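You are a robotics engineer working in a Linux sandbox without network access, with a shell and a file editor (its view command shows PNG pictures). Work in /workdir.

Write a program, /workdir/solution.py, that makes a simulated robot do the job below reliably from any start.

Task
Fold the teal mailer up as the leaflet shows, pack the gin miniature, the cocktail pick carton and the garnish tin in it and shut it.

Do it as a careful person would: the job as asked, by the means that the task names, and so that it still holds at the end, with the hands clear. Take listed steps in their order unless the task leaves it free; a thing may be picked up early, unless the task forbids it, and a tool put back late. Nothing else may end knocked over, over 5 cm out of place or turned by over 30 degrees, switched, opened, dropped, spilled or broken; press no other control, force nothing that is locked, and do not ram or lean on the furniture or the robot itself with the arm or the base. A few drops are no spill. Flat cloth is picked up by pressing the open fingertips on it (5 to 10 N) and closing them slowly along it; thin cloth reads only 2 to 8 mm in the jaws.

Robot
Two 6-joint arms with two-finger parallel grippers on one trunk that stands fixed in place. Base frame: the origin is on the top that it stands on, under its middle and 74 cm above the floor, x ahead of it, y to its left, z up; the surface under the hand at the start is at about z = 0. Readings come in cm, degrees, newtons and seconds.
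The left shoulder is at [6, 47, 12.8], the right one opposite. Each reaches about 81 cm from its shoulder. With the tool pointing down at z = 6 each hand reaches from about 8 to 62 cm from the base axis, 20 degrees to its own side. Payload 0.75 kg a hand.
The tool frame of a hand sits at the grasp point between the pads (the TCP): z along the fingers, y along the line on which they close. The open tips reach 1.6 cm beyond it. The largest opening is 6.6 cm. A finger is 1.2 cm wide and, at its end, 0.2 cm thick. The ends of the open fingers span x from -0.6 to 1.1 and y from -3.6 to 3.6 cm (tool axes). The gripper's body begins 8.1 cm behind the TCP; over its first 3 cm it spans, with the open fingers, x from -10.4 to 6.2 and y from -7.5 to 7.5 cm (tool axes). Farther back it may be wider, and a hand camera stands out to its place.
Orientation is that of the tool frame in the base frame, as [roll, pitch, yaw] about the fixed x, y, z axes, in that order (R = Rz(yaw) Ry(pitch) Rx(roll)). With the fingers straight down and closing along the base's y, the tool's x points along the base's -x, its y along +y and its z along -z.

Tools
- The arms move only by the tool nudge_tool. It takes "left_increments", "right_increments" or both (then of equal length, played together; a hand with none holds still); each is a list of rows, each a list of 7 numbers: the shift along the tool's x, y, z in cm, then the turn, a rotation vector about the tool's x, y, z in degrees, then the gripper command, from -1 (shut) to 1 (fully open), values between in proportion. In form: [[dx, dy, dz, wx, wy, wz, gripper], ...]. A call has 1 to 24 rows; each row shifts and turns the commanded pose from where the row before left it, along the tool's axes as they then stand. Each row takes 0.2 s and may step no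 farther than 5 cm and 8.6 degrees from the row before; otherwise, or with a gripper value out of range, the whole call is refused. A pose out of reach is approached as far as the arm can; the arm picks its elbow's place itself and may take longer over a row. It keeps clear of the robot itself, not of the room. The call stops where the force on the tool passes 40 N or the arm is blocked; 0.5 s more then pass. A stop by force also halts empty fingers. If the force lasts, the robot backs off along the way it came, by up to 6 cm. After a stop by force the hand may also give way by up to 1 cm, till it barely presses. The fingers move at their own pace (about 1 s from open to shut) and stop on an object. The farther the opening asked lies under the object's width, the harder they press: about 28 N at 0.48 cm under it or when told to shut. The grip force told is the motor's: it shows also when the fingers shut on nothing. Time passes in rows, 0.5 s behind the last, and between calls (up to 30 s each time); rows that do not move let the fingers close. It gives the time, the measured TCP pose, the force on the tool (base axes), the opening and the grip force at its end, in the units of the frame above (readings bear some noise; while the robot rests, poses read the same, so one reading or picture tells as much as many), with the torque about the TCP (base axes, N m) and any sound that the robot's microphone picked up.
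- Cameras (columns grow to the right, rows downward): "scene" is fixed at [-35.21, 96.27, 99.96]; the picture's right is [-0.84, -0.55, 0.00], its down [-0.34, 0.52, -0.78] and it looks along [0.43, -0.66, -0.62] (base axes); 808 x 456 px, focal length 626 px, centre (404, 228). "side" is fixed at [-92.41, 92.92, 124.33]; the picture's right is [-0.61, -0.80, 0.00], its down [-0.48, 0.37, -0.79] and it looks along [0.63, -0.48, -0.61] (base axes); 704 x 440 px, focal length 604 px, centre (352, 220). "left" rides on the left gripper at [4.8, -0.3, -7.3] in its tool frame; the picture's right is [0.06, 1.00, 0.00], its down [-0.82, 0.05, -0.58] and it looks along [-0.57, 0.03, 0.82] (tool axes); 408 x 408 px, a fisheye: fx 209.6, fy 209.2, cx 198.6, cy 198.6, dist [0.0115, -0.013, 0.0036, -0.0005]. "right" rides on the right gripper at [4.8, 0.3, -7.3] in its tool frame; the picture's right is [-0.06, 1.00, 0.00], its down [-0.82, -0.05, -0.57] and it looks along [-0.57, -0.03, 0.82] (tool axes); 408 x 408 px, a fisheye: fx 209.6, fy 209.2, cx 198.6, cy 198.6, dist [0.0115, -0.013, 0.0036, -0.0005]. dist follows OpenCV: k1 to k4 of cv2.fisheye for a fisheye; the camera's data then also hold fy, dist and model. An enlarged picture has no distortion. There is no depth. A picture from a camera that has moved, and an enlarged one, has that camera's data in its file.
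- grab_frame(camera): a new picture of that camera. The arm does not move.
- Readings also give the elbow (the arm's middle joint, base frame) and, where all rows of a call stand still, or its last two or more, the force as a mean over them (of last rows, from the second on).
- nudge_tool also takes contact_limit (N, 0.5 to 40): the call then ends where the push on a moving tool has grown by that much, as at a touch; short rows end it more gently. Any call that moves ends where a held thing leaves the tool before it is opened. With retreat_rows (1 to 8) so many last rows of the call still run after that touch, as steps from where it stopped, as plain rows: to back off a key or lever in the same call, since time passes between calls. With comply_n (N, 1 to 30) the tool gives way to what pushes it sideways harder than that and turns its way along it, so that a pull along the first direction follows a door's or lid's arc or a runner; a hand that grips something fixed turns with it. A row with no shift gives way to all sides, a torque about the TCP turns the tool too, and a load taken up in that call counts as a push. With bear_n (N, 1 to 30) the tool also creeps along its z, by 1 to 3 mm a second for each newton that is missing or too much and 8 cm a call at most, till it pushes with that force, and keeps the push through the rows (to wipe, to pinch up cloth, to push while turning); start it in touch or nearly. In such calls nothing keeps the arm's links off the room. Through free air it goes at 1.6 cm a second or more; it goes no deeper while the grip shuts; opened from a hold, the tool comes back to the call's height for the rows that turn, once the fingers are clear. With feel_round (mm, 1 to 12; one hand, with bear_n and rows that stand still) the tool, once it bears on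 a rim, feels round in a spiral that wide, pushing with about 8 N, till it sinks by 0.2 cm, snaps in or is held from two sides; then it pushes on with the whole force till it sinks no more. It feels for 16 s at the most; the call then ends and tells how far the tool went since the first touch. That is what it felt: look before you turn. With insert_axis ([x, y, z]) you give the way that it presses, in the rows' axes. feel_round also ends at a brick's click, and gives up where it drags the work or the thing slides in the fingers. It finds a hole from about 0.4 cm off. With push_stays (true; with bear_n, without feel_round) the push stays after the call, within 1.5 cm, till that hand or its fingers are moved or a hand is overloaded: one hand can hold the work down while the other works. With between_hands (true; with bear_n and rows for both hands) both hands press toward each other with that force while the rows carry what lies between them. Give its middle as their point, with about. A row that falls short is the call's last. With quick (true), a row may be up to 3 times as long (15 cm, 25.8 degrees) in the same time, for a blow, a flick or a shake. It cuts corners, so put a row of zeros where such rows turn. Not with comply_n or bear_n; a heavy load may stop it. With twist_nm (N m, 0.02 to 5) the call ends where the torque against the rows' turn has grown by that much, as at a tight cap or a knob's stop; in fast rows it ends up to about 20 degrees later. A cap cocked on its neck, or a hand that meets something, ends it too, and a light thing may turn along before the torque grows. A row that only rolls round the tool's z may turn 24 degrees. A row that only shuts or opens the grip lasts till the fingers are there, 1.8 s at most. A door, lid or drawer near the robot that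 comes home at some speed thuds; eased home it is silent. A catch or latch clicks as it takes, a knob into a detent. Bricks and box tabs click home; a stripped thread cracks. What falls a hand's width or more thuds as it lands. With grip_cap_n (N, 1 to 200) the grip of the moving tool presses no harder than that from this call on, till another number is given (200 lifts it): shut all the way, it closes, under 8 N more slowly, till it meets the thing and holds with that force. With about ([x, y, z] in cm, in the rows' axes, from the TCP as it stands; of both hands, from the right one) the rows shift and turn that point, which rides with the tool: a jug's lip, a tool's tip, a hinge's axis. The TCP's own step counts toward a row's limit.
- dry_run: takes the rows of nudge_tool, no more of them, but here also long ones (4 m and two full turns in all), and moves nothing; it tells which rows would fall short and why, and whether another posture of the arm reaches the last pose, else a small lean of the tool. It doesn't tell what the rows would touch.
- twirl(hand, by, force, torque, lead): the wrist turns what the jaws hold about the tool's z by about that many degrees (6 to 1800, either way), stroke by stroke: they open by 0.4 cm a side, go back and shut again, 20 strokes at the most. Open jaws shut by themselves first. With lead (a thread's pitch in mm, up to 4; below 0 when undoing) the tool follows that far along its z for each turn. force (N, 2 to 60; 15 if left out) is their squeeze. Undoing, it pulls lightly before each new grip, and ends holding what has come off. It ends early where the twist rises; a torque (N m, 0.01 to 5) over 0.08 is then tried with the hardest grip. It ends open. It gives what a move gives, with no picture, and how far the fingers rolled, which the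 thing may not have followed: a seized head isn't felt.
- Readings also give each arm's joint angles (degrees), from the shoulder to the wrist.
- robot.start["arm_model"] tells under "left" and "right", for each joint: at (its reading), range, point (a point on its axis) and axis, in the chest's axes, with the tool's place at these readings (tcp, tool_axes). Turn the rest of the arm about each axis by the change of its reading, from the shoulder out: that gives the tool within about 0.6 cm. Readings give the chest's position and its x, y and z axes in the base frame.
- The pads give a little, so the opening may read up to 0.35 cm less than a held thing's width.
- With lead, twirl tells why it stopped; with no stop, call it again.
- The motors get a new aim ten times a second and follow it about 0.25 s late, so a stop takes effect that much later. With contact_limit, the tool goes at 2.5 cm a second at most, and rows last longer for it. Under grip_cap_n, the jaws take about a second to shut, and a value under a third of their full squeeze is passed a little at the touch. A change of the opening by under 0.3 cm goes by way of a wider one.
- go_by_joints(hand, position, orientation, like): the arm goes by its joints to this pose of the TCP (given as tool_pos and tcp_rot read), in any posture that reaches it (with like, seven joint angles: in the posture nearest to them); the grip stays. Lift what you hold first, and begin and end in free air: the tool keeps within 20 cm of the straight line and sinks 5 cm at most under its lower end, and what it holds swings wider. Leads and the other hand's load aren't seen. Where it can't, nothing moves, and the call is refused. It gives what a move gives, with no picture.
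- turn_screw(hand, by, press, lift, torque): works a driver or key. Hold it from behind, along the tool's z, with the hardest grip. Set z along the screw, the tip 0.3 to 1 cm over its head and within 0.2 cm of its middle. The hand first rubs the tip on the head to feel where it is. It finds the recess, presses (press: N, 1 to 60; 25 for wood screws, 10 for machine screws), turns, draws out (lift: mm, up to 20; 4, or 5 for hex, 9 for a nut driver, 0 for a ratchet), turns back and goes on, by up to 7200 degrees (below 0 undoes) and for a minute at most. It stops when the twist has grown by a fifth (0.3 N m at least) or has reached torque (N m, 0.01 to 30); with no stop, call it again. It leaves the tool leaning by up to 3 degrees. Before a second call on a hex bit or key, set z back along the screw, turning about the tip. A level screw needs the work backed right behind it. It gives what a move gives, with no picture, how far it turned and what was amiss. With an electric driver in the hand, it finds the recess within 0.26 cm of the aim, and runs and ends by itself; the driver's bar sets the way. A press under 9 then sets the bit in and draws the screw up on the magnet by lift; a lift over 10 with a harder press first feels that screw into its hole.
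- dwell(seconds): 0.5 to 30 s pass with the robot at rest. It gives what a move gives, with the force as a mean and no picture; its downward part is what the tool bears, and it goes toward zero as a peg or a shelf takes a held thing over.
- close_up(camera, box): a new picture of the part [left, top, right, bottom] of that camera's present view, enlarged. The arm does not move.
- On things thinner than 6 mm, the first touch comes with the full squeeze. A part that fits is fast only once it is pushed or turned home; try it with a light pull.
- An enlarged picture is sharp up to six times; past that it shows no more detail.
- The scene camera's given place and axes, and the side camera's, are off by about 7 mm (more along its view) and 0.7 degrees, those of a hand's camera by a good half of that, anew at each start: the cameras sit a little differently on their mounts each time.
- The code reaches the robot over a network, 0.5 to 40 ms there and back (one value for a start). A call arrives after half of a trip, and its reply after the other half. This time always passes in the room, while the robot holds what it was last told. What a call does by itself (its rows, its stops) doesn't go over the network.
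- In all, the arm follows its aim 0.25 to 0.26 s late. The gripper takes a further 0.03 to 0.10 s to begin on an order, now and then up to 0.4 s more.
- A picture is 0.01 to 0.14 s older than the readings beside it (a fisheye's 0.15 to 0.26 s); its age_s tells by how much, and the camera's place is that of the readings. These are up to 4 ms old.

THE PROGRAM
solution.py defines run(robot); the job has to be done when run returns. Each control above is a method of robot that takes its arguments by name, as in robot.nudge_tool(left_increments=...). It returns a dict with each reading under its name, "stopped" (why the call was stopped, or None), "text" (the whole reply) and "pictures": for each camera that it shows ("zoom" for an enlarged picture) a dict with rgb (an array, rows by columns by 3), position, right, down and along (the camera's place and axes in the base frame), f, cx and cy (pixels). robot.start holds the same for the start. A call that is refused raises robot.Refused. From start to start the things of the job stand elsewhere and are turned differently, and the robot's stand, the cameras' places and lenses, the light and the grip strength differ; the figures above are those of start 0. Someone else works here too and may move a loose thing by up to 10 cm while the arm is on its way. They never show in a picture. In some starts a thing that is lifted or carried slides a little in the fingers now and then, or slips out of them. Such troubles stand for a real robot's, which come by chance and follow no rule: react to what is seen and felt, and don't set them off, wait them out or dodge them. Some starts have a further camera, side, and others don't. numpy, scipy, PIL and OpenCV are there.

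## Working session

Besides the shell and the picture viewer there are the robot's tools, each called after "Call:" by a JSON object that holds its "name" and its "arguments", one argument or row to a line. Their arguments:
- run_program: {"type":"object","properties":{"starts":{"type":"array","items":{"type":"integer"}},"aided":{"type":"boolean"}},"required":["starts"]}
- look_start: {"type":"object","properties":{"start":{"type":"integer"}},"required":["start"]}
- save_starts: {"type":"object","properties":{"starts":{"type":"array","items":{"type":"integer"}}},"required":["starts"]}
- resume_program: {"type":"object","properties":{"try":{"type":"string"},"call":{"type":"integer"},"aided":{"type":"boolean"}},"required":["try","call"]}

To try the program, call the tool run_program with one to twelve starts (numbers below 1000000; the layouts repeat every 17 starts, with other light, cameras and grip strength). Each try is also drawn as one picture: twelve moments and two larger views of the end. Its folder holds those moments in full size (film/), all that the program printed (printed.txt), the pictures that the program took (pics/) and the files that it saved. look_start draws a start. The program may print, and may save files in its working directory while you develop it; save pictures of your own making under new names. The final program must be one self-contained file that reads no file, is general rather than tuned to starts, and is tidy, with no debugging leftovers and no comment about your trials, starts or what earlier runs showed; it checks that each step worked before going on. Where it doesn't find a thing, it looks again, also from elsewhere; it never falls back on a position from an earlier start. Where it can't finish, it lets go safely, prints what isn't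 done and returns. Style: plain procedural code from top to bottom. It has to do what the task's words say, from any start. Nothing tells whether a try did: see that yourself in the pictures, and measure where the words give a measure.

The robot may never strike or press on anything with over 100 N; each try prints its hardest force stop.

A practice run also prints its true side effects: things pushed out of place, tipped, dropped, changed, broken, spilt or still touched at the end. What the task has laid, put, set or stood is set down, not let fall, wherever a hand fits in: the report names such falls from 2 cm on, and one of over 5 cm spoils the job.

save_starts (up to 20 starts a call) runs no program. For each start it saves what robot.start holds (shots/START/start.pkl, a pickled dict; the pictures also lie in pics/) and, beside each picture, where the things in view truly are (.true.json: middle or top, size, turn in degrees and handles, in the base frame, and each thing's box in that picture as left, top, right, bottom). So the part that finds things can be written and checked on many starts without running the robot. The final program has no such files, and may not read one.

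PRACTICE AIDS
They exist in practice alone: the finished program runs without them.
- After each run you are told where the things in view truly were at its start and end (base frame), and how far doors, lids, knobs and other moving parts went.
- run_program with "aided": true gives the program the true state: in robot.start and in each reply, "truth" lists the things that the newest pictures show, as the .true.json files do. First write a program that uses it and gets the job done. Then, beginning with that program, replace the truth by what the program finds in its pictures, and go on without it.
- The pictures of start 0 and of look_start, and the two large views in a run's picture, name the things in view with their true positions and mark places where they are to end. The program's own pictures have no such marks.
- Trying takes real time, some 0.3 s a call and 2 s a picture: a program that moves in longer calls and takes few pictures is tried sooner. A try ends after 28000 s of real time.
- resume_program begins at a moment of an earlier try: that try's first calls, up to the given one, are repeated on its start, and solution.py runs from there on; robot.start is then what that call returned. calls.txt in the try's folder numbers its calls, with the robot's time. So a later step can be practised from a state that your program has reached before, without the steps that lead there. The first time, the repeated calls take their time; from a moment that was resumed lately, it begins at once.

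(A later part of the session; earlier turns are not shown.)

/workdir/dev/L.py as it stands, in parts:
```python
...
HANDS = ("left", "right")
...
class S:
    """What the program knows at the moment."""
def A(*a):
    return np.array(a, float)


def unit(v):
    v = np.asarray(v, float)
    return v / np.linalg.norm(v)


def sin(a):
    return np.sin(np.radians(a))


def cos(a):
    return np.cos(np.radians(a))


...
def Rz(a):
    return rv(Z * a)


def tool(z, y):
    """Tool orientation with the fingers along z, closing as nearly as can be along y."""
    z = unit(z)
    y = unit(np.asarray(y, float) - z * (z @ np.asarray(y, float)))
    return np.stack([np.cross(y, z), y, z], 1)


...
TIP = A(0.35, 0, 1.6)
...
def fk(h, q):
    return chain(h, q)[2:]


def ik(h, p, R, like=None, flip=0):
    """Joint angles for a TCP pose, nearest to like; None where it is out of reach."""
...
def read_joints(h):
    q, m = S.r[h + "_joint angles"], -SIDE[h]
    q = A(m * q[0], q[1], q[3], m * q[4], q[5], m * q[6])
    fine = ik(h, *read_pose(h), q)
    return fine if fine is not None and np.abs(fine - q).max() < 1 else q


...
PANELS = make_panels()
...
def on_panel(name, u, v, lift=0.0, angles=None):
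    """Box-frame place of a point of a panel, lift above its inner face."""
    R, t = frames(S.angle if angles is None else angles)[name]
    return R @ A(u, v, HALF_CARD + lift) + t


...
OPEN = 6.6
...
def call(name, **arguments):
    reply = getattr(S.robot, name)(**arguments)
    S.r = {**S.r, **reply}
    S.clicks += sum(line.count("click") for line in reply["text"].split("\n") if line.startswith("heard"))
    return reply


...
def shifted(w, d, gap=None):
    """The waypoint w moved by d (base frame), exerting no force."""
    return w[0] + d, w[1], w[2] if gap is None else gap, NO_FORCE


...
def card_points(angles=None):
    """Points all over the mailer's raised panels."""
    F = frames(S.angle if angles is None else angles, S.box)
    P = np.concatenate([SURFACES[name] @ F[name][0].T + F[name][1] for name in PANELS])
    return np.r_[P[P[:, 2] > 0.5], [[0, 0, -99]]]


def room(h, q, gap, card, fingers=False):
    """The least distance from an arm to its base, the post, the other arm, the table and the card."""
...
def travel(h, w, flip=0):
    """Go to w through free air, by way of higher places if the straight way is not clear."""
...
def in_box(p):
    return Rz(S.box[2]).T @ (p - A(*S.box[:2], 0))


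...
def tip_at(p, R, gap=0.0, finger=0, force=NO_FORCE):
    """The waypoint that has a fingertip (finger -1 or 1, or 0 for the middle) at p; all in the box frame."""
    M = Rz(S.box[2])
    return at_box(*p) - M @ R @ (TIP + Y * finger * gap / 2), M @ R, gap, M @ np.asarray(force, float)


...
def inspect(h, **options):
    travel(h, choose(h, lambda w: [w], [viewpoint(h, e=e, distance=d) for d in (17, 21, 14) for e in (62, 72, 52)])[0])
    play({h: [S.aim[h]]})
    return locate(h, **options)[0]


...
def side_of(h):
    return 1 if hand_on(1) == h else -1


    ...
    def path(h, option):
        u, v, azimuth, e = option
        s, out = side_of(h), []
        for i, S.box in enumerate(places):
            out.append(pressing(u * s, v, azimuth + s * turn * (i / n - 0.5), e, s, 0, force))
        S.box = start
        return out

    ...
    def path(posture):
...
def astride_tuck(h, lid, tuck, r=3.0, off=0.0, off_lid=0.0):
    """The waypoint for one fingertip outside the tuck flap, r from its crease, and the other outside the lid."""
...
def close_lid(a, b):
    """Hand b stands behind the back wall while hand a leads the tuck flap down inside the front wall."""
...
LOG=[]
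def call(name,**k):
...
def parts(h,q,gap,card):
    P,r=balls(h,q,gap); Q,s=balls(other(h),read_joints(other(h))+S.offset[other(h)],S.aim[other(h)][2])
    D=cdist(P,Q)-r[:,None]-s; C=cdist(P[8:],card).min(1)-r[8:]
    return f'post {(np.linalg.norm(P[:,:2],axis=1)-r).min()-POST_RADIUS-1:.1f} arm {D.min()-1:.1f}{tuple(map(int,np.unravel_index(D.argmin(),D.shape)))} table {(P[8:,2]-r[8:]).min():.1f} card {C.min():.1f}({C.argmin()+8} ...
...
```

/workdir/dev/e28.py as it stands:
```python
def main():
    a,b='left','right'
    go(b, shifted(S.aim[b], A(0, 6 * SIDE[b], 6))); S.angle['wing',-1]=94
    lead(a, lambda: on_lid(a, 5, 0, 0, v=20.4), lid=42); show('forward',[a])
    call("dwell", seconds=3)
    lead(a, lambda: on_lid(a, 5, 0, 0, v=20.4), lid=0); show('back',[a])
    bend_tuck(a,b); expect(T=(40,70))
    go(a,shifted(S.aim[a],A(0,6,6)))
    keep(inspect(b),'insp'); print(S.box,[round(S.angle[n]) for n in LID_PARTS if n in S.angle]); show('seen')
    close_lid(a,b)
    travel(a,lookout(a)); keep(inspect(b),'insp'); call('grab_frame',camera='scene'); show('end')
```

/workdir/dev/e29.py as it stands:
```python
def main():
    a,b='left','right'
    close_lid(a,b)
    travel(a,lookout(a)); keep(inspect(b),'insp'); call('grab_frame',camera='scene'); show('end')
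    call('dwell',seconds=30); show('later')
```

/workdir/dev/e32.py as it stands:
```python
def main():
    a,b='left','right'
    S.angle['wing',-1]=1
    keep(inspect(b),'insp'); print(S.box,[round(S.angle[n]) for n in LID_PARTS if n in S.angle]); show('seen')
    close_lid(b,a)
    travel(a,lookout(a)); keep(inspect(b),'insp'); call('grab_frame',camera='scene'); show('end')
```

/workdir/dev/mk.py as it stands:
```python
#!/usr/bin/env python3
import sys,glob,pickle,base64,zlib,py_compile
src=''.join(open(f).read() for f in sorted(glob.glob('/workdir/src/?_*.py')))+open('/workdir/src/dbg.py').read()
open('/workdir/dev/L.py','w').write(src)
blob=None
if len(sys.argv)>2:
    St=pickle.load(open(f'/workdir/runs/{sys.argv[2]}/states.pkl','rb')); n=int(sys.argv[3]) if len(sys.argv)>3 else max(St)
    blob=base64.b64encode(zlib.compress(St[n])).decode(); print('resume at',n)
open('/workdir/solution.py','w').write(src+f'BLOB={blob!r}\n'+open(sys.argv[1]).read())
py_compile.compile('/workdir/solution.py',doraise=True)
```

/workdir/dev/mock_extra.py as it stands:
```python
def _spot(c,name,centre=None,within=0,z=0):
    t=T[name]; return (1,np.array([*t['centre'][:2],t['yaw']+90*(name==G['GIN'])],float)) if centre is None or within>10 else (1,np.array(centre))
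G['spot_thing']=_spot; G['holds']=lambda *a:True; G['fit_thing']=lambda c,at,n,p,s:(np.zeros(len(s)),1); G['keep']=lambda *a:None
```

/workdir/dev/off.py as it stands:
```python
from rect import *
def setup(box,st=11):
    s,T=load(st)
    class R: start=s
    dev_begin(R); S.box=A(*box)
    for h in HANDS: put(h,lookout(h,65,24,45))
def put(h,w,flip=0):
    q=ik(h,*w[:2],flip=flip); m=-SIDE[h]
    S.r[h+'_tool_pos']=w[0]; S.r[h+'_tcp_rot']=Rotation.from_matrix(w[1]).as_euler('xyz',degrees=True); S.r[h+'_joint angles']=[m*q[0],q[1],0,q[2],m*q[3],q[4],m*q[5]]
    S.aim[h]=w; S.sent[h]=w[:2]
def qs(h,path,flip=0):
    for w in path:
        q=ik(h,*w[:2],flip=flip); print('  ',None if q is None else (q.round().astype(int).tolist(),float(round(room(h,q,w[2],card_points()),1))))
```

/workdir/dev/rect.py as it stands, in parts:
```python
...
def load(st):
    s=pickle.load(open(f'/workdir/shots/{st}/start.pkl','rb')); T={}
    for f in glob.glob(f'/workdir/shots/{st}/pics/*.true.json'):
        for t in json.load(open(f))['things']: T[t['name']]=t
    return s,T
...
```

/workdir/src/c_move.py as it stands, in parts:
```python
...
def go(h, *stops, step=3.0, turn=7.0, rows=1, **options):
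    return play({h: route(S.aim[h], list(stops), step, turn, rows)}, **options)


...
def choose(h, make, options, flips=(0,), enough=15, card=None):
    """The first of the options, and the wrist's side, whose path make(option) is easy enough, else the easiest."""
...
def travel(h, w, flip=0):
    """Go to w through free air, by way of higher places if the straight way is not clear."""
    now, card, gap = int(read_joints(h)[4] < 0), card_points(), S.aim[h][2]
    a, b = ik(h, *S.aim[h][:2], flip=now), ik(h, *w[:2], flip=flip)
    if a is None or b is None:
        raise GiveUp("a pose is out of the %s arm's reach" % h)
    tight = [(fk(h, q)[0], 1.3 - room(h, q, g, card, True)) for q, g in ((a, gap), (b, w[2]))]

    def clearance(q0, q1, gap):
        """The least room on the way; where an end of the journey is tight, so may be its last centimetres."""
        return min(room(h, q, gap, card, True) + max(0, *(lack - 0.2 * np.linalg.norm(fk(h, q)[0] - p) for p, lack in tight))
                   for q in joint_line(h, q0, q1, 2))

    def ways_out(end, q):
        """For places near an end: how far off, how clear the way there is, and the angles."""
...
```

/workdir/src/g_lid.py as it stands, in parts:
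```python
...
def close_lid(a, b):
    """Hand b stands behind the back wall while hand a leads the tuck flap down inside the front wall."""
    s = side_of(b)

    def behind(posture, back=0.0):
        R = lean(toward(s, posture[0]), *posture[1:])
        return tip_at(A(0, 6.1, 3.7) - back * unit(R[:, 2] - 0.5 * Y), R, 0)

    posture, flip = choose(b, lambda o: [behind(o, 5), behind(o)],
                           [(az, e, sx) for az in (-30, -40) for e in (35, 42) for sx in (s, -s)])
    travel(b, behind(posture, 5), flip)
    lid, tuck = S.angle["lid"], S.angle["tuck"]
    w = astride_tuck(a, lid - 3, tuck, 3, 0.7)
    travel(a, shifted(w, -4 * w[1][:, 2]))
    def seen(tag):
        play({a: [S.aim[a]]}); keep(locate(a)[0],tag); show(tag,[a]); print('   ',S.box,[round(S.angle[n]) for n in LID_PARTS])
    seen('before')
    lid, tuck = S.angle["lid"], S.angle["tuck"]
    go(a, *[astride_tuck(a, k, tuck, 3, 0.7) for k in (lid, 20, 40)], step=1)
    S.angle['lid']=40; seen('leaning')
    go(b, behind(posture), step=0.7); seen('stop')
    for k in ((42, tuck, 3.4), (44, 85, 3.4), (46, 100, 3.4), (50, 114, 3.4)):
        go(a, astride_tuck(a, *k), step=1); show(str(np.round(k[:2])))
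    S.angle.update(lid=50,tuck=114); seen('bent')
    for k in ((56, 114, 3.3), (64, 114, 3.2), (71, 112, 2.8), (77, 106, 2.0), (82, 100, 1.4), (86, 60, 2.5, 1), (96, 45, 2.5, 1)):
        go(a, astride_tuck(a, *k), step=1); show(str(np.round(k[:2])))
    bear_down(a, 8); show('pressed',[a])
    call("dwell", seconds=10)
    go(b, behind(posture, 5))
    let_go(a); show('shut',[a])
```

Call:
{"name": "resume_program", "arguments": {
  "try": "050_start6",
  "call": 418,
  "aided": true
}}

```text
start 6: the program ran to its end; ended at 726 s after 44 calls; force stops 0; side effects: none; picture: runs/052_start6/film.png
truly, at the start (base frame, cm): teal mailer middle [23.4, 2.9, 0.1], turned 109.0 degrees; gin miniature middle [10.7, -24.0, 1.0], turned 2.0 degrees; teal mailer inside top [23.0, 2.7, 0.2], turned 109.0 degrees; cocktail pick carton middle [4.9, 20.5, 0.9], turned -161.0 degrees; garnish tin middle [26.8, 31.4, 0.9], turned -58.0 degrees; teal mailer left outer wall middle [27.0, -7.8, 0.1], turned to -0.0 degrees (shut 90.0, open 0.0); teal mailer left front ear middle [34.2, -4.7, 0.1], turned to -0.0 degrees (shut 90.0, open 0.0); teal mailer front wall middle [30.9, 5.4, 0.1], turned to 0.0 degrees (shut 90.0, open 0.0); teal mailer left wall top middle [27.9, -10.6, 0.1], turned to 0.0 degrees (shut 90.0, open 0.0); teal mailer left inner wall middle [28.8, -13.4, 0.1], turned to 0.0 degrees (shut 90.0, open 0.0); teal mailer left back ear middle [19.3, -9.8, 0.1], turned to 0.0 degrees (shut 90.0, open 0.0); teal mailer back wall middle [15.7, 0.3, 0.1], turned to -0.0 degrees (shut 90.0, open 0.0); teal mailer right front ear middle [27.4, 15.5, 0.1], turned to -0.0 degrees (shut 90.0, open 0.0); teal mailer right outer wall middle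 [19.7, 13.6, 0.1], turned to -0.0 degrees (shut 90.0, open 0.0); teal mailer left lid wing middle [11.2, -11.6, 0.1], turned to 0.0 degrees (shut 90.0, open 0.0); teal mailer lid middle [8.2, -2.3, 0.1], turned to -0.0 degrees (shut 90.0, open 0.0)
truly, at the end (base frame, cm): teal mailer middle [33.1, 4.4, 0.1], turned 71.0 degrees; gin miniature middle [31.8, 1.5, 1.2], turned -109.0 degrees; teal mailer inside top [32.7, 4.5, 0.2], turned 71.0 degrees; cocktail pick carton middle [33.4, 7.5, 1.1], turned 160.0 degrees; garnish tin middle [33.3, 7.7, 2.8], turned -16.0 degrees; teal mailer left lid wing middle [23.5, -2.6, 10.8], turned to -1.6 degrees (shut 90.0, open 0.0); teal mailer tuck flap middle [27.9, 6.2, 17.4], turned to 57.6 degrees (shut 90.0, open 0.0); teal mailer left wall top middle [30.3, -3.5, 5.5], turned to 88.4 degrees (shut 90.0, open 0.0); teal mailer lid middle [26.9, 6.6, 10.7], turned to -3.1 degrees (shut 90.0, open 0.0); teal mailer left outer wall middle [30.2, -3.7, 2.8], turned to 89.5 degrees (shut 90.0, open 0.0); teal mailer left inner wall middle [30.4, -3.3, 2.9], turned to 90.9 degrees (shut 90.0, open 0.0); teal mailer back wall middle [27.8, 6.2, 2.8], turned to 84.8 degrees (shut 90.0, open 0.0); teal mailer front wall middle [38.1, 2.6, 2.8], turned to 89.9 degrees (shut 90.0, open 0.0); teal mailer right lid wing middle [31.3, 13.2, 11.1], turned to 91.4 degrees (shut 90.0, open 0.0); teal mailer right wall top middle [35.9, 12.3, 5.5], turned to 92.3 degrees (shut 90.0, open 0.0); teal mailer right back ear middle [32.8, 13.3, 2.8], turned to 89.6 degrees (shut 90.0, open 0.0)
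truly, parts that move: teal mailer left outer wall turns from 90 (shut) to 0 (open) degrees: -0 at the start, -0 to 89.5 on the way, 89.5 at the end; teal mailer left front ear turns from 90 (shut) to 0 (open) degrees: -0 at the start, -0 to -0 on the way, -0 at the end; teal mailer front wall turns from 90 (shut) to 0 (open) degrees: 0 at the start, 0 to 90.1 on the way, 89.9 at the end; teal mailer left wall top turns from 90 (shut) to 0 (open) degrees: 0 at the start, 0 to 88.4 on the way, 88.4 at the end; teal mailer left inner wall turns from 90 (shut) to 0 (open) degrees: 0 at the start, 0 to 90.9 on the way, 90.9 at the end; teal mailer left back ear turns from 90 (shut) to 0 (open) degrees: 0 at the start, 0 to 89.4 on the way, 89.4 at the end; teal mailer back wall turns from 90 (shut) to 0 (open) degrees: -0 at the start, -0 to 84.9 on the way, 84.8 at the end; teal mailer right front ear turns from 90 (shut) to 0 (open) degrees: -0 at the start, -0 to -0 on the way, -0 at the end
[26.42 -0.38 88.47] [0, 70, 94, 3]
seen #423 t=651 B=85 L=6 T=68 lw=1 rw=92 M[26.7, -0.5, 0.1]y88t0
before #429 t=671 |r [-2.3   8.94 16.71] e[-0.06  0.02 -0.03] F[ 0  0 -5] g5.7 B=85 L=-30 T=64 lw=-2 rw=92 M[27.2, 2.6, 0.1]y79t0
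    [26.42 -0.38 88.47] [0, 70, 94, 3]
leaning #432 t=675 |r [-0.02 -1.09 12.86] e[-0.02 -0.13  0.01] F[ 1 -1 -3] g5.7 B=85 L=-13 T=63 lw=-2 rw=92 M[32.1, 4.4, 0.1]y76t0
    [26.42 -0.38 88.47] [40, 70, 94, 3]
stop #435 t=678 |r [ 0.02 -0.87 12.82] e[ 0.01  0.09 -0.03] F[ 8 -3  0] g5.7 B=85 L=-13 T=63 lw=-2 rw=92 M[32.1, 4.4, 0.1]y76t0
    [26.42 -0.38 88.47] [40, 70, 94, 3]
[42. 70.] #436 t=679 B=85 L=-8 T=63 lw=-2 rw=92 M[32.0, 4.5, 0.1]y76t0
[44 85] #437 t=680 B=85 L=-6 T=63 lw=-2 rw=92 M[32.0, 4.5, 0.1]y76t0
[ 46 100] #438 t=682 B=85 L=-6 T=63 lw=-2 rw=92 M[32.0, 4.5, 0.1]y76t0
[ 50 114] #439 t=683 B=85 L=-6 T=63 lw=-2 rw=92 M[32.0, 4.5, 0.1]y76t0
bent #441 t=684 |r [ 0.   -1.38 10.48] e[-0.   -0.09  0.22] F[ 1 -1 -3] g4.0 B=85 L=-6 T=63 lw=-2 rw=92 M[32.0, 4.5, 0.1]y76t0
    [26.42 -0.38 88.47] [50, 114, 94, 3]
[ 56 114] #442 t=684 B=85 L=-6 T=63 lw=-2 rw=92 M[32.0, 4.5, 0.1]y76t0
[ 64 114] #443 t=686 B=85 L=-6 T=63 lw=-2 rw=92 M[32.0, 4.5, 0.1]y76t0
[ 71 112] #444 t=687 B=85 L=-6 T=63 lw=-2 rw=92 M[32.0, 4.5, 0.1]y76t0
[ 77 106] #445 t=688 B=85 L=-6 T=63 lw=-2 rw=92 M[32.0, 4.5, 0.1]y76t0
[ 82 100] #446 t=689 B=85 L=-6 T=63 lw=-2 rw=92 M[32.0, 4.5, 0.1]y76t0
[86 60] #447 t=690 B=85 L=-6 T=63 lw=-2 rw=92 M[32.0, 4.5, 0.1]y76t0
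[96 45] #448 t=691 B=85 L=-6 T=63 lw=-2 M[32.1, 4.5, 0.1]y76t0
pressed #452 t=695 |r [-0.44 -4.22  4.14] e[-0.41  0.32 -0.68] F[0 2 8] g5.7 B=85 L=-5 T=63 lw=-2 M[32.1, 4.4, 0.6]y76t5
shut #455 t=708 |r [-0.11 -4.49  9.98] e[-0.12  0.06  0.14] F[ 1  0 -4] g5.8 B=85 L=-4 T=63 lw=-2 rw=91 M[32.4, 4.1, 0.1]y78t0
end #462 t=726 B=85 L=-3 T=58 lw=-2 rw=91 M[33.1, 4.4, 0.1]y71t0
```

```bash
cd /workdir; cat > dev/_e.py <<'E'
def main():
    a,b='left','right'
    S.angle['wing',-1]=1
    inspect(b)
    global play
    _p=play
    def play(paths,**k):
        for h,P in paths.items():
            for w in P:
                q=ik(h,*w[:2],read_joints(h)); print(h[0],in_box(w[0]+w[1]@TIP).round(1),round(w[2],1),q.round(),round(room(h,q,w[2],card_points(),True),1))
        r=_p(paths,**k)
        if 'right' in paths: raise SystemExit
        return r
    close_lid(b,a)
E
python3 dev/mk.py dev/_e.py 050_start6 418; python3 dev/mock.py 6 | awk 'NR%2==0' | tail -40; python3 - <<'E'
import sys,pickle; sys.path.insert(0,'dev')
from L import *
St=pickle.load(open('runs/052_start6/states.pkl','rb')); LOG=dict(pickle.load(open('runs/052_start6/log.pkl','rb')))
for n in range(423,430):
    d=pickle.loads(St[n])
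    for k,v in d.items(): setattr(S,k,v)
    print(n,[ (h[0],in_box(S.aim[h][0]+S.aim[h][1]@TIP),LOG[n][h][1].round()) for h in HANDS])
E
```

```text
resume at 418
l [10.  -5.4 11. ] 3.0 [-45.   7. 108. -35.  46.  68.] 5.0
l [11.1 -4.4  9.6] 0 [-47.   7. 110. -27.  45.  72.] 4.8
l [12.1 -3.6  8.6] 0 [-50.   6. 112. -20.  44.  77.] 3.5
l [13.1 -3.   7.7] 0 [-52.   5. 114. -13.  43.  81.] 2.2
l [13.9 -2.6  7.1] 0 [-54.   4. 115.  -5.  42.  86.] 2.2
l [14.7 -2.3  6.7] 0 [-57.   3. 117.   2.  41.  90.] 2.8
l [15.2 -2.1  6.5] 0 [-59.   2. 119.   9.  40.  95.] 4.3
l [15.6 -1.9  6.5] 0 [-61.   1. 121.  17.  39.  99.] 3.1
l [15.7 -1.7  6.6] 0 [-64.   0. 123.  24.  38. 104.] 2.6
l [15.7 -1.4  6.9] 0 [-66.  -0. 125.  31.  37. 108.] 2.6
l [15.4 -1.1  7.2] 0 [-68.  -1. 127.  39.  36. 113.] 2.8
l [15.  -0.6  7.6] 0 [-71.  -2. 129.  46.  35. 117.] 3.8
l [14.4  0.1  8. ] 0 [-73.  -3. 131.  54.  34. 122.] 4.9
l [13.8  1.   8.5] 0 [-75.  -4. 133.  61.  33. 127.] 4.2
l [13.   2.1  8.9] 0 [-78.  -5. 135.  68.  32. 131.] 3.7
l [12.3  3.4  9.2] 0 [-80.  -6. 137.  76.  31. 136.] 4.3
l [11.6  4.9  9.5] 0 [-82.  -7. 139.  83.  30. 140.] 3.5
l [10.9  6.7  9.7] 0 [-85.  -7. 141.  90.  29. 145.] 2.9
l [10.4  8.6  9.9] 0 [-87.  -8. 143. -82. -28. -31.] 3.4
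l [5.  9.4 7.5] 0 [-90.   4. 134. -79. -31. -37.] 3.1
r [-8.9  3.  19.8] 6.6 [ 59.  -8. 106.  16.  57. 145.] 3.8
r [-10.1   3.   20.6] 5.7 [ 59.  -9. 106.  12.  61. 142.] 5.0
r [-10.6   3.   18.9] 5.7 [ 62.  -8. 107.   6.  61. 136.] 4.0
r [-11.1   3.   17.5] 5.7 [ 65.  -7. 107.  -1.  61. 130.] 2.8
r [-11.4   2.8  16.3] 5.7 [ 67.  -6. 108.  -7.  60. 123.] 2.0
r [-11.7   2.6  15.4] 5.7 [ 70.  -5. 109. -14.  60. 117.] 2.1
r [-11.8   2.3  14.7] 5.7 [ 73.  -4. 110. -20.  60. 111.] 1.5
r [-11.7   2.1  14.2] 5.7 [ 75.  -3. 111. -26.  60. 105.] 0.8
r [-11.5   2.   13.9] 5.7 [ 78.  -2. 112. -33.  60.  99.] -0.1
r [-11.    1.9  13.9] 5.7 [ 80.  -1. 113. -39.  60.  92.] -0.5
r [-10.3   2.   14. ] 5.7 [ 83.   0. 114. -46.  60.  86.] -0.7
r [-9.4  2.3 14.2] 5.7 [ 86.   1. 115. -52.  60.  80.] -0.9
r [-8.4  2.8 14.6] 5.7 [ 88.   3. 116. -59.  60.  74.] -0.2
r [-7.1  3.6 15. ] 5.7 [ 91.   4. 116. -65.  60.  67.] -0.2
r [-5.8  4.7 15.5] 5.7 [ 94.   5. 117. -72.  60.  61.] -0.0
r [-4.4  6.1 16. ] 5.7 [ 96.   6. 118. -78.  60.  55.] 1.3
r [-2.9  7.9 16.5] 5.7 [ 99.   7. 119. -85.  60.  49.] -1.7
r [-2.2  8.9 16.7] 5.7 [100.   7. 120. -88.  60.  46.] -3.1
423 [('l', array([ 7.37, -5.03,  7.65]), array([-48.,  13., 107., -34.,  38.,  68.])), ('r', array([-8.33,  3.46, 18.01]), array([ 58.,  -6., 108.,  18.,  55., 144.]))]
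424 [('l', array([14.67, -0.31,  7.76]), array([-72.,  -3., 130.,  52.,  32., 117.])), ('r', array([-8.33,  3.46, 18.01]), array([ 58.,  -6., 108.,  18.,  55., 145.]))]
425 [('l', array([2.35, 9.95, 5.85]), array([-91.,  11., 130., 106.,  29., 138.])), ('r', array([-8.33,  3.46, 18.01]), array([ 58.,  -6., 107.,  18.,  55., 145.]))]
426 [('l', array([2.35, 9.95, 5.85]), array([-91.,  11., 129., 106.,  29., 139.])), ('r', array([-9.08,  2.55, 14.46]), array([ 85.,   2., 115., -54.,  61.,  76.]))]
427 [('l', array([2.35, 9.95, 5.85]), array([-91.,  11., 129., 106.,  29., 139.])), ('r', array([-2.24,  8.92, 16.73]), array([ 98.,   7., 120., -87.,  60.,  44.]))]
428 [('l', array([2.35, 9.95, 5.85]), array([-91.,  11., 129., 106.,  29., 139.])), ('r', array([-2.24,  8.92, 16.73]), array([ 98.,   7., 120., -87.,  60.,  45.]))]
429 [('l', array([2.35, 9.95, 5.85]), array([-91.,  11., 129., 106.,  29., 139.])), ('r', array([-2.24,  8.92, 16.73]), array([ 98.,   7., 120., -87.,  60.,  45.]))]
```

```bash
cd /workdir; python3 - <<'E'
s=open('src/g_lid.py').read()
i=s.index('    posture, flip = choose(b, lambda o: [behind(o, 5)'); j=s.index('    lid, tuck = S.angle["lid"], S.angle["tuck"]\n    w = ')
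blk=s[i:j]; s=s[:i]+s[j:]
s=s.replace("    go(b, behind(posture), step=0.7); seen('stop')",blk+"    go(b, behind(posture), step=0.7); seen('stop')")
open('src/g_lid.py','w').write(s)
s=open('src/c_move.py').read()
s=s.replace("tight = [(fk(h, q)[0], 1.3 - room(h, q, g, card, True)) for q, g in ((a, gap), (b, w[2]))]","tight = [(fk(h, q)[0], min(most, 1.3 - room(h, q, g, card, True))) for q, g, most in ((a, gap, 9), (b, w[2], 0.7))]")
open('src/c_move.py','w').write(s)
E
sed -i "s/close_lid(b,a)/close_lid(a,b)/" dev/e32.py; python3 dev/mk.py dev/e32.py 050_start6 418; python3 dev/mock.py 6 | tail -12
```

```text
resume at 418
    ~~~~^^
  File "/workdir/solution.py", line 1597, in main
    close_lid(a,b)
    ~~~~~~~~~^^^^^
  File "/workdir/solution.py", line 1489, in close_lid
    travel(a, shifted(w, -4 * w[1][:, 2]))
    ~~~~~~^^^^^^^^^^^^^^^^^^^^^^^^^^^^^^^^
  File "/workdir/solution.py", line 705, in travel
    raise GiveUp("the %s arm finds no clear way" % h)
<run_path>.GiveUp: the left arm finds no clear way

mock ok t= 8 calls 422
```

```bash
cd /workdir; cat > dev/p5.py <<'E'
from off import *
setup((26.5,0,90)); S.tray=True
S.angle={n:90 for n in PANELS if n!='floor'}; S.angle['back']=85
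def W(h,lid,tuck,e,sg,r=3.3,off=0):
    s, angles = side_of(h), {**S.angle, "lid": lid, "tuck": tuck}
    front = on_panel("tuck", 0, 21.2 + r, -0.25 - off, angles)
    rear = on_panel("lid", 0, 18.2, -0.35, angles)
    y = unit(rear - front)
    R = tool(-s * X * cos(e) - np.cross(X, y) * sin(e), sg * y)
    return tip_at(rear, R, min(OPEN, np.linalg.norm(rear - front)), sg)
h='left'
for e in (56,68,80):
  for sg in (-1,1):
    print(e,sg)
    for L,T in ((3,70),(40,70),(50,114),(71,112),(96,45)):
        w=W(h,L,T,e,sg); q=ik(h,*w[:2]); cp=card_points({**S.angle,'lid':min(L,95),'tuck':T if L<90 else 90})
        print('   ',L,T,None if q is None else (q.round().tolist(),parts(h,q,w[2],cp)))
E
cd dev; python3 p5.py
```

```text
56 -1
    3 70 ([-88.0, 8.0, 115.0, 81.0, 42.0, -39.0], 'post 2.6 arm 38.1(13, 13) table 13.6 card 2.2(12)')
    40 70 ([-66.0, 10.0, 103.0, -1.0, 30.0, 30.0], 'post 13.7 arm 33.4(13, 13) table 15.9 card 2.2(12)')
    50 114 ([-53.0, 21.0, 90.0, -40.0, 55.0, 52.0], 'post 19.1 arm 34.2(13, 13) table 13.7 card 1.4(12)')
    71 112 ([-46.0, 33.0, 81.0, -52.0, 70.0, 53.0], 'post 22.8 arm 37.5(13, 13) table 9.4 card 1.4(12)')
    96 45 ([-47.0, 33.0, 84.0, -48.0, 60.0, 59.0], 'post 23.1 arm 38.3(13, 13) table 7.4 card 2.2(12)')
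56 1
    3 70 ([-88.0, 7.0, 116.0, 83.0, 41.0, 140.0], 'post 6.6 arm 40.1(5, 13) table 13.4 card 4.5(13)')
    40 70 ([-65.0, 9.0, 104.0, -1.0, 29.0, -149.0], 'post 14.0 arm 38.1(12, 13) table 14.7 card 4.5(13)')
    50 114 ([-52.0, 20.0, 92.0, -40.0, 54.0, -127.0], 'post 19.2 arm 39.1(12, 13) table 12.6 card 4.1(13)')
    71 112 ([-46.0, 32.0, 83.0, -52.0, 70.0, -126.0], 'post 22.7 arm 41.8(12, 13) table 9.0 card 4.1(13)')
    96 45 ([-47.0, 33.0, 86.0, -48.0, 60.0, -120.0], 'post 23.1 arm 43.1(12, 13) table 6.2 card 3.9(13)')
68 -1
    3 70 ([-91.0, 13.0, 104.0, 68.0, 55.0, -28.0], 'post 2.0 arm 35.5(13, 13) table 14.2 card 3.7(12)')
    40 70 ([-69.0, 15.0, 92.0, 10.0, 47.0, 20.0], 'post 12.9 arm 30.7(13, 13) table 17.5 card 3.7(12)')
    50 114 ([-55.0, 26.0, 78.0, -28.0, 68.0, 40.0], 'post 19.0 arm 31.6(13, 13) table 15.4 card 2.8(12)')
    71 112 ([-48.0, 40.0, 67.0, -42.0, 83.0, 43.0], 'post 22.8 arm 35.1(13, 13) table 10.2 card 2.8(12)')
    96 45 ([-49.0, 38.0, 71.0, -35.0, 72.0, 47.0], 'post 23.2 arm 36.0(13, 13) table 8.9 card 3.9(12)')
68 1
    3 70 ([-91.0, 12.0, 106.0, 68.0, 55.0, 151.0], 'post 2.6 arm 38.9(12, 13) table 14.0 card 5.3(13)')
    40 70 ([-68.0, 14.0, 94.0, 9.0, 46.0, -160.0], 'post 13.1 arm 36.2(12, 13) table 17.4 card 5.3(13)')
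    50 114 ([-55.0, 25.0, 80.0, -28.0, 68.0, -139.0], 'post 19.0 arm 37.2(12, 13) table 15.3 card 4.6(13)')
    71 112 ([-48.0, 38.0, 69.0, -42.0, 82.0, -136.0], 'post 22.8 arm 40.1(12, 13) table 10.0 card 4.7(13)')
    96 45 ([-49.0, 38.0, 73.0, -35.0, 72.0, -132.0], 'post 23.2 arm 41.4(12, 13) table 8.6 card 5.0(13)')
80 -1
    3 70 ([-92.0, 20.0, 92.0, 59.0, 70.0, -21.0], 'post -1.5 arm 33.1(13, 13) table 14.5 card 5.1(12)')
    40 70 ([-71.0, 22.0, 79.0, 14.0, 65.0, 16.0], 'post 12.4 arm 28.5(13, 13) table 18.9 card 5.1(12)')
    50 114 ([-58.0, 34.0, 62.0, -19.0, 84.0, 33.0], 'post 18.9 arm 29.4(13, 13) table 16.8 card 4.2(12)')
    71 112 ([-51.0, 49.0, 48.0, -35.0, 98.0, 35.0], 'post 22.9 arm 33.1(13, 13) table 10.6 card 4.2(12)')
    96 45 ([-52.0, 46.0, 54.0, -26.0, 88.0, 39.0], 'post 23.3 arm 34.1(13, 13) table 9.4 card 5.3(12)')
80 1
    3 70 ([-92.0, 19.0, 94.0, 60.0, 69.0, 159.0], 'post -1.1 arm 37.2(12, 13) table 14.4 card 6.6(13)')
    40 70 ([-71.0, 20.0, 81.0, 14.0, 64.0, -164.0], 'post 12.5 arm 34.5(12, 13) table 18.8 card 6.6(13)')
    50 114 ([-57.0, 33.0, 65.0, -19.0, 83.0, -146.0], 'post 19.0 arm 35.6(12, 13) table 16.7 card 5.7(13)')
    71 112 ([-50.0, 47.0, 51.0, -34.0, 97.0, -143.0], 'post 22.9 arm 38.5(12, 13) table 10.5 card 5.7(13)')
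    96 45 ([-52.0, 45.0, 57.0, -26.0, 86.0, -140.0], 'post 23.3 arm 39.6(16, 13) table 9.3 card 6.5(13)')
```

```bash
cd /workdir; cat > dev/_e.py <<'E'
def main():
    a,b='left','right'
    S.angle['wing',-1]=1
    inspect(b)
    for h in HANDS:
      for k in (0,4):
        w = astride_tuck(h, -3, 70, 3, 0.7); w=shifted(w,-k*w[1][:,2]); q=ik(h,*w[:2]); print(parts(h,q,w[2],card_points()),room(h,q,w[2],card_points(),True))
E
python3 dev/mk.py dev/_e.py 050_start6 418; python3 dev/mock.py 6
```

```text
resume at 418
post -0.5 arm 6.7(0, 4) table 11.5 card 3.0(12) -0.4905887755449476
post -3.0 arm 8.9(0, 4) table 12.8 card 6.9(12) -2.9523382755285903
post -0.5 arm 9.4(4, 13) table 11.5 card 3.0(12) -0.4697815928993383
post -3.1 arm 12.7(4, 13) table 12.8 card 6.8(12) -3.1398050696604116
mock ok t= 8 calls 422
```

```bash
cd /workdir; python3 - <<'E'
s=open('src/g_lid.py').read()
s=s.replace("""    w = astride_tuck(a, lid - 3, tuck, 3, 0.7)
    travel(a, shifted(w, -4 * w[1][:, 2]))
""","""    travel(a, shifted(astride_tuck(a, lid + 15, tuck, 3, 1.5), Rz(S.box[2]) @ A(0, 4, 3)))
""").replace("""    go(a, *[astride_tuck(a, k, tuck, 3, 0.7) for k in (lid, 20, 40)], step=1)
""","""    go(a, shifted(astride_tuck(a, lid + 15, tuck, 3, 1.5), Rz(S.box[2]) @ A(0, 3, 1.3)),
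       *[astride_tuck(a, k, tuck, 3, 0.7) for k in (25, 40)], step=1)
""")
open('src/g_lid.py','w').write(s)
E
python3 dev/mk.py dev/e32.py 050_start6 418; python3 dev/mock.py 6 | tail -12
```

```text
resume at 418
[26.03 -0.74 87.95] [0, 70, 94, 1]
    [26.03 -0.74 87.95] [0, 70, 94, 1]
    [26.03 -0.74 87.95] [40, 70, 94, 1]
    [26.03 -0.74 87.95] [40, 70, 94, 1]
    [26.03 -0.74 87.95] [50, 114, 94, 1]
mock ok t= 68 calls 459
```

Call:
{"name": "resume_program", "arguments": {
  "try": "050_start6",
  "call": 418,
  "aided": true
}}

```text
start 6: the program ran to its end; ended at 727 s after 41 calls; force stops 0; side effects: none; picture: runs/053_start6/film.png
truly, at the start (base frame, cm): teal mailer middle [23.4, 2.9, 0.1], turned 109.0 degrees; gin miniature middle [10.7, -24.0, 1.0], turned 2.0 degrees; teal mailer inside top [23.0, 2.7, 0.2], turned 109.0 degrees; cocktail pick carton middle [4.9, 20.5, 0.9], turned -161.0 degrees; garnish tin middle [26.8, 31.4, 0.9], turned -58.0 degrees; teal mailer left outer wall middle [27.0, -7.8, 0.1], turned to -0.0 degrees (shut 90.0, open 0.0); teal mailer left front ear middle [34.2, -4.7, 0.1], turned to -0.0 degrees (shut 90.0, open 0.0); teal mailer front wall middle [30.9, 5.4, 0.1], turned to 0.0 degrees (shut 90.0, open 0.0); teal mailer left wall top middle [27.9, -10.6, 0.1], turned to 0.0 degrees (shut 90.0, open 0.0); teal mailer left inner wall middle [28.8, -13.4, 0.1], turned to 0.0 degrees (shut 90.0, open 0.0); teal mailer left back ear middle [19.3, -9.8, 0.1], turned to 0.0 degrees (shut 90.0, open 0.0); teal mailer back wall middle [15.7, 0.3, 0.1], turned to -0.0 degrees (shut 90.0, open 0.0); teal mailer right front ear middle [27.4, 15.5, 0.1], turned to -0.0 degrees (shut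 90.0, open 0.0); teal mailer right outer wall middle [19.7, 13.6, 0.1], turned to -0.0 degrees (shut 90.0, open 0.0); teal mailer left lid wing middle [11.2, -11.6, 0.1], turned to 0.0 degrees (shut 90.0, open 0.0); teal mailer lid middle [8.2, -2.3, 0.1], turned to -0.0 degrees (shut 90.0, open 0.0)
truly, at the end (base frame, cm): teal mailer middle [28.1, -1.7, 0.1], turned 83.0 degrees; gin miniature middle [27.3, -4.7, 1.2], turned -97.0 degrees; teal mailer inside top [27.7, -1.6, 0.2], turned 83.0 degrees; cocktail pick carton middle [27.8, 1.5, 1.1], turned 173.0 degrees; garnish tin middle [27.5, 1.6, 2.8], turned -2.0 degrees; teal mailer left lid wing middle [26.6, -11.1, 6.5], turned to -29.3 degrees (shut 90.0, open 0.0); teal mailer left inner wall middle [27.2, -9.7, 2.9], turned to 90.2 degrees (shut 90.0, open 0.0); teal mailer left outer wall middle [27.1, -10.2, 2.8], turned to 89.5 degrees (shut 90.0, open 0.0); teal mailer lid middle [27.6, -1.6, 5.5], turned to 94.3 degrees (shut 90.0, open 0.0); teal mailer left front ear middle [30.1, -10.3, 2.6], turned to 89.5 degrees (shut 90.0, open 0.0); teal mailer back wall middle [22.6, -1.0, 2.8], turned to 85.3 degrees (shut 90.0, open 0.0); teal mailer tuck flap middle [33.0, -2.3, 3.2], turned to 84.7 degrees (shut 90.0, open 0.0); teal mailer front wall middle [33.4, -2.3, 2.8], turned to 90.0 degrees (shut 90.0, open 0.0); teal mailer right wall top middle [29.2, 6.6, 5.5], turned to 92.3 degrees (shut 90.0, open 0.0); teal mailer right lid wing middle [28.7, 6.0, 3.5], turned to 91.6 degrees (shut 90.0, open 0.0); teal mailer right back ear middle [25.9, 7.0, 2.8], turned to 89.6 degrees (shut 90.0, open 0.0)
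truly, parts that move: teal mailer left outer wall turns from 90 (shut) to 0 (open) degrees: -0 at the start, -0 to 89.5 on the way, 89.5 at the end; teal mailer left front ear turns from 90 (shut) to 0 (open) degrees: -0 at the start, -0 to 89.5 on the way, 89.5 at the end; teal mailer front wall turns from 90 (shut) to 0 (open) degrees: 0 at the start, 0 to 90.1 on the way, 90 at the end; teal mailer left wall top turns from 90 (shut) to 0 (open) degrees: 0 at the start, 0 to 89 on the way, 89 at the end; teal mailer left inner wall turns from 90 (shut) to 0 (open) degrees: 0 at the start, 0 to 90.9 on the way, 90.2 at the end; teal mailer left back ear turns from 90 (shut) to 0 (open) degrees: 0 at the start, 0 to 89.4 on the way, 89.4 at the end; teal mailer back wall turns from 90 (shut) to 0 (open) degrees: -0 at the start, -0 to 85.3 on the way, 85.3 at the end; teal mailer right front ear turns from 90 (shut) to 0 (open) degrees: -0 at the start, -0 to 89.5 on the way, 89.5 at the end
[26.42 -0.39 88.52] [0, 70, 94, 4]
seen #423 t=651 B=85 L=6 T=68 lw=1 rw=92 M[26.7, -0.5, 0.1]y88t0
before #426 t=656 |l [-0.47  6.31 18.4 ] e[0.12 0.09 0.01] F[ 5  0 -1] g6.2 B=85 L=6 T=68 lw=1 rw=92 M[26.7, -0.5, 0.1]y88t0
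    [25.82  0.13 87.8 ] [0, 65, 94, 9]
leaning #429 t=660 |l [ 0.43 -0.18 13.02] e[-0.03 -0.08  0.04] F[3 3 1] g5.8 B=85 L=36 T=69 lw=1 rw=92 M[27.3, -0.6, 0.1]y85t0
    [26.64 -0.36 85.45] [32, 71, 94, 7]
stop #435 t=680 |l [ 0.44 -0.14 12.96] e[ 0.01 -0.08 -0.02] F[-8 -5 -1] g5.8 B=85 L=36 T=70 lw=1 rw=92 M[27.4, -0.6, 0.1]y85t0
    [26.68 -0.32 85.35] [32, 72, 94, 7]
[42. 65.] #436 t=682 B=85 L=43 T=70 lw=1 rw=92 M[27.4, -0.6, 0.1]y85t0
[44 85] #437 t=683 B=85 L=46 T=85 lw=1 rw=92 M[27.4, -0.6, 0.1]y85t0
[ 46 100] #438 t=684 B=85 L=49 T=99 lw=1 rw=92 M[27.4, -0.6, 0.1]y85t0
[ 50 114] #439 t=685 B=85 L=52 T=113 lw=1 rw=92 M[27.4, -0.6, 0.1]y85t0
bent #441 t=685 |l [ 1.18 -1.61 10.26] e[-0.02 -0.11  0.01] F[ 2 -1  2] g4.0 B=85 L=52 T=113 lw=1 rw=92 M[27.4, -0.6, 0.1]y85t0
    [26.38 -1.52 86.01] [51, 111, 93, 7]
[ 56 114] #442 t=686 B=85 L=57 T=118 rw=92 M[27.3, -1.3, 0.1]y84t0
[ 64 114] #443 t=688 B=85 L=65 T=117 rw=92 M[27.3, -1.5, 0.1]y84t0
[ 71 112] #444 t=689 B=85 L=73 T=121 rw=92 M[27.3, -1.6, 0.1]y84t0
[ 77 106] #445 t=690 B=85 L=77 T=110 rw=92 M[27.3, -1.5, 0.1]y84t0
[ 82 100] #446 t=692 B=85 L=81 T=100 rw=92 M[27.3, -1.5, 0.1]y84t0
[86 60] #447 t=692 B=85 L=86 T=92 rw=92 M[27.7, -1.5, 0.1]y83t0
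[96 45] #448 t=694 B=85 L=95 T=84 rw=92 M[28.1, -1.9, 0.1]y83t0
pressed #449 t=695 |l [-0.27 -4.51  5.26] e[-0.24  0.02  0.41] F[-2  0 14] g5.8 B=85 L=95 T=84 rw=92 M[28.1, -1.9, 0.1]y83t0
shut #452 t=708 |l [ 0.22 -4.63  9.18] e[ 0.2  -0.08 -0.65] F[-1  0 -5] g5.8 B=85 L=94 T=85 lw=-29 rw=92 M[28.1, -1.7, 0.1]y83t0
end #459 t=727 B=85 L=94 T=85 lw=-29 rw=92 M[28.1, -1.7, 0.1]y83t0
```

```bash
cd /workdir; python3 - <<'E'
s=open('src/g_lid.py').read()
s=s.replace("for k in (25, 40)], step=1)","for k in (25, 48)], step=1)").replace("S.angle['lid']=40","S.angle['lid']=45")
s=s.replace("""((42, tuck, 3.4), (44, 85, 3.4), (46, 100, 3.4), (50, 114, 3.4))""","""((48, tuck, 3.6), (48, 70, 3.6), (49, 85, 3.6), (50, 100, 3.5), (52, 113, 3.4))""")
s=s.replace("    S.angle.update(lid=50,tuck=114); seen('bent')\n","")
s=s.replace("((56, 114, 3.3), (64, 114, 3.2), (71, 112, 2.8), (77, 106, 2.0), (82, 100, 1.4), (86, 60, 2.5, 1), (96, 45, 2.5, 1))","((58, 113, 3.3), (64, 112, 3.2), (71, 109, 2.8), (77, 104, 2.0), (82, 99, 1.4), (87, 60, 2.5, 1), (96, 45, 2.5, 1))")
s=s.replace('call("dwell", seconds=10)','call("dwell", seconds=3)')
open('src/g_lid.py','w').write(s)
E
python3 dev/mk.py dev/e29.py 047_start6 423; python3 dev/mock.py 6 | tail -2
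```

```text
resume at 423
    [27.23  0.01 91.04] [45, 59, 88, 95]
mock ok t= 98 calls 463
```

Call:
{"name": "resume_program", "arguments": {
  "try": "047_start6",
  "call": 423,
  "aided": true
}}

```text
start 6: the program ran to its end; ended at 754 s after 38 calls; force stops 0; side effects: none; picture: runs/054_start6/film.png
truly, at the start (base frame, cm): teal mailer middle [23.4, 2.9, 0.1], turned 109.0 degrees; gin miniature middle [10.7, -24.0, 1.0], turned 2.0 degrees; teal mailer inside top [23.0, 2.7, 0.2], turned 109.0 degrees; cocktail pick carton middle [4.9, 20.5, 0.9], turned -161.0 degrees; garnish tin middle [26.8, 31.4, 0.9], turned -58.0 degrees; teal mailer left outer wall middle [27.0, -7.8, 0.1], turned to -0.0 degrees (shut 90.0, open 0.0); teal mailer left front ear middle [34.2, -4.7, 0.1], turned to -0.0 degrees (shut 90.0, open 0.0); teal mailer front wall middle [30.9, 5.4, 0.1], turned to 0.0 degrees (shut 90.0, open 0.0); teal mailer left wall top middle [27.9, -10.6, 0.1], turned to 0.0 degrees (shut 90.0, open 0.0); teal mailer left inner wall middle [28.8, -13.4, 0.1], turned to 0.0 degrees (shut 90.0, open 0.0); teal mailer left back ear middle [19.3, -9.8, 0.1], turned to 0.0 degrees (shut 90.0, open 0.0); teal mailer back wall middle [15.7, 0.3, 0.1], turned to -0.0 degrees (shut 90.0, open 0.0); teal mailer right front ear middle [27.4, 15.5, 0.1], turned to -0.0 degrees (shut 90.0, open 0.0); teal mailer right outer wall middle [19.7, 13.6, 0.1], turned to -0.0 degrees (shut 90.0, open 0.0); teal mailer left lid wing middle [11.2, -11.6, 0.1], turned to 0.0 degrees (shut 90.0, open 0.0); teal mailer lid middle [8.2, -2.3, 0.1], turned to -0.0 degrees (shut 90.0, open 0.0)
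truly, at the end (base frame, cm): teal mailer middle [28.5, 0.3, 0.1], turned 92.0 degrees; gin miniature middle [28.1, -2.9, 1.2], turned -88.0 degrees; teal mailer inside top [28.1, 0.3, 0.2], turned 92.0 degrees; cocktail pick carton middle [27.7, 3.3, 1.1], turned -178.0 degrees; garnish tin middle [27.4, 3.4, 2.8], turned 6.0 degrees; teal mailer left lid wing middle [29.2, -7.3, 7.0], turned to 93.5 degrees (shut 90.0, open 0.0); teal mailer left wall top middle [28.9, -8.1, 5.5], turned to 88.4 degrees (shut 90.0, open 0.0); teal mailer lid middle [27.6, 0.2, 8.5], turned to 53.1 degrees (shut 90.0, open 0.0); teal mailer tuck flap middle [34.1, 0.5, 11.0], turned to 49.4 degrees (shut 90.0, open 0.0); teal mailer left outer wall middle [28.9, -8.3, 2.8], turned to 89.5 degrees (shut 90.0, open 0.0); teal mailer back wall middle [23.2, 0.1, 2.8], turned to 91.4 degrees (shut 90.0, open 0.0); teal mailer front wall middle [33.8, 0.5, 2.8], turned to 91.4 degrees (shut 90.0, open 0.0); teal mailer right lid wing middle [28.5, 8.0, 7.0], turned to 90.6 degrees (shut 90.0, open 0.0); teal mailer right wall top middle [28.2, 8.6, 5.5], turned to 92.3 degrees (shut 90.0, open 0.0); teal mailer right inner wall middle [28.2, 8.3, 2.8], turned to 86.9 degrees (shut 90.0, open 0.0); teal mailer right outer wall middle [28.2, 8.9, 2.8], turned to 89.5 degrees (shut 90.0, open 0.0)
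truly, parts that move: teal mailer left outer wall turns from 90 (shut) to 0 (open) degrees: -0 at the start, -0 to 89.5 on the way, 89.5 at the end; teal mailer left front ear turns from 90 (shut) to 0 (open) degrees: -0 at the start, -0 to -0 on the way, -0 at the end; teal mailer front wall turns from 90 (shut) to 0 (open) degrees: 0 at the start, 0 to 91.5 on the way, 91.4 at the end; teal mailer left wall top turns from 90 (shut) to 0 (open) degrees: 0 at the start, 0 to 88.4 on the way, 88.4 at the end; teal mailer left inner wall turns from 90 (shut) to 0 (open) degrees: 0 at the start, 0 to 90.9 on the way, 90.8 at the end; teal mailer left back ear turns from 90 (shut) to 0 (open) degrees: 0 at the start, 0 to 0 on the way, 0 at the end; teal mailer back wall turns from 90 (shut) to 0 (open) degrees: -0 at the start, -0 to 91.5 on the way, 91.4 at the end; teal mailer right front ear turns from 90 (shut) to 0 (open) degrees: -0 at the start, -0 to -0 on the way, -0 at the end
before #428 t=659 |l [ 1.    7.42 18.29] e[ 0.08  0.   -0.32] F[-8  2 -2] g6.4 B=84 L=4 T=54 lw=94 rw=91 M[27.5, -0.2, 0.1]y90t0
    [27.56 -1.2  88.67] [0, 56, 88, 94]
leaning #431 t=664 |l [-1.27 -1.64 12.15] e[-0.04 -0.14 -0.07] F[-8 -3  0] g6.0 B=84 L=49 T=54 lw=94 rw=91 M[28.8, -0.1, 0.1]y91t0
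    [27.96 -0.04 91.13] [47, 53, 88, 97]
stop #437 t=683 |l [-1.19 -1.38 12.22] e[-0.16 -0.03  0.  ] F[ 8  3 -1] g6.0 B=84 L=48 T=54 lw=94 rw=91 M[28.8, -0.1, 0.1]y91t0
    [28.12 -0.23 90.79] [46, 54, 88, 100]
[48. 56.] #438 t=684 B=84 L=49 T=61 lw=94 rw=91 M[29.1, 0.3, 0.1]y93t0
[48 70] #439 t=686 B=84 L=52 T=70 lw=94 rw=91 M[29.1, 0.3, 0.1]y93t0
[49 85] #440 t=687 B=84 L=56 T=76 lw=94 rw=91 M[28.8, 0.3, 0.1]y93t0
[ 50 100] #441 t=688 B=84 L=66 T=76 lw=94 rw=91 M[28.7, 0.3, 0.1]y93t0
[ 52 113] #442 t=690 B=84 L=71 T=87 lw=94 rw=91 M[28.6, 0.4, 0.1]y93t0
[ 58 113] #443 t=690 B=84 L=76 T=85 lw=94 rw=91 M[28.6, 0.4, 0.1]y93t0
[ 64 112] #444 t=691 B=84 L=81 T=78 lw=94 rw=91 M[28.5, 0.4, 0.1]y93t0
[ 71 109] #445 t=692 B=84 L=85 T=70 lw=94 rw=91 M[28.4, 0.4, 0.1]y93t0
[ 77 104] #446 t=693 B=85 L=87 T=66 lw=94 rw=91 M[28.2, 0.4, 0.1]y92t0
[82 99] #447 t=694 B=86 L=90 T=53 lw=94 rw=91 M[28.2, 0.4, 0.1]y92t0
[87 60] #448 t=695 B=87 L=89 T=53 lw=94 rw=91 M[28.4, 0.3, 0.1]y92t0
[96 45] #449 t=697 B=92 L=88 T=44 lw=94 rw=91 M[28.5, 0.2, 0.1]y92t0
pressed #450 t=698 |l [-0.42 -3.98  5.38] e[-0.41  0.55  0.53] F[ 7  6 17] g5.9 B=92 L=88 T=44 lw=94 rw=91 M[28.5, 0.1, 0.1]y92t0
shut #453 t=704 |l [ 0.07 -4.11  8.87] e[ 0.06  0.42 -0.96] F[ 1  1 -3] g5.8 B=91 L=69 T=49 lw=94 rw=91 M[28.5, 0.3, 0.1]y92t0
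end #460 t=724 B=91 L=53 T=49 lw=94 rw=91 M[28.5, 0.3, 0.1]y92t0
later #461 t=754 B=91 L=53 T=49 lw=94 rw=91 M[28.5, 0.3, 0.1]y92t0
```

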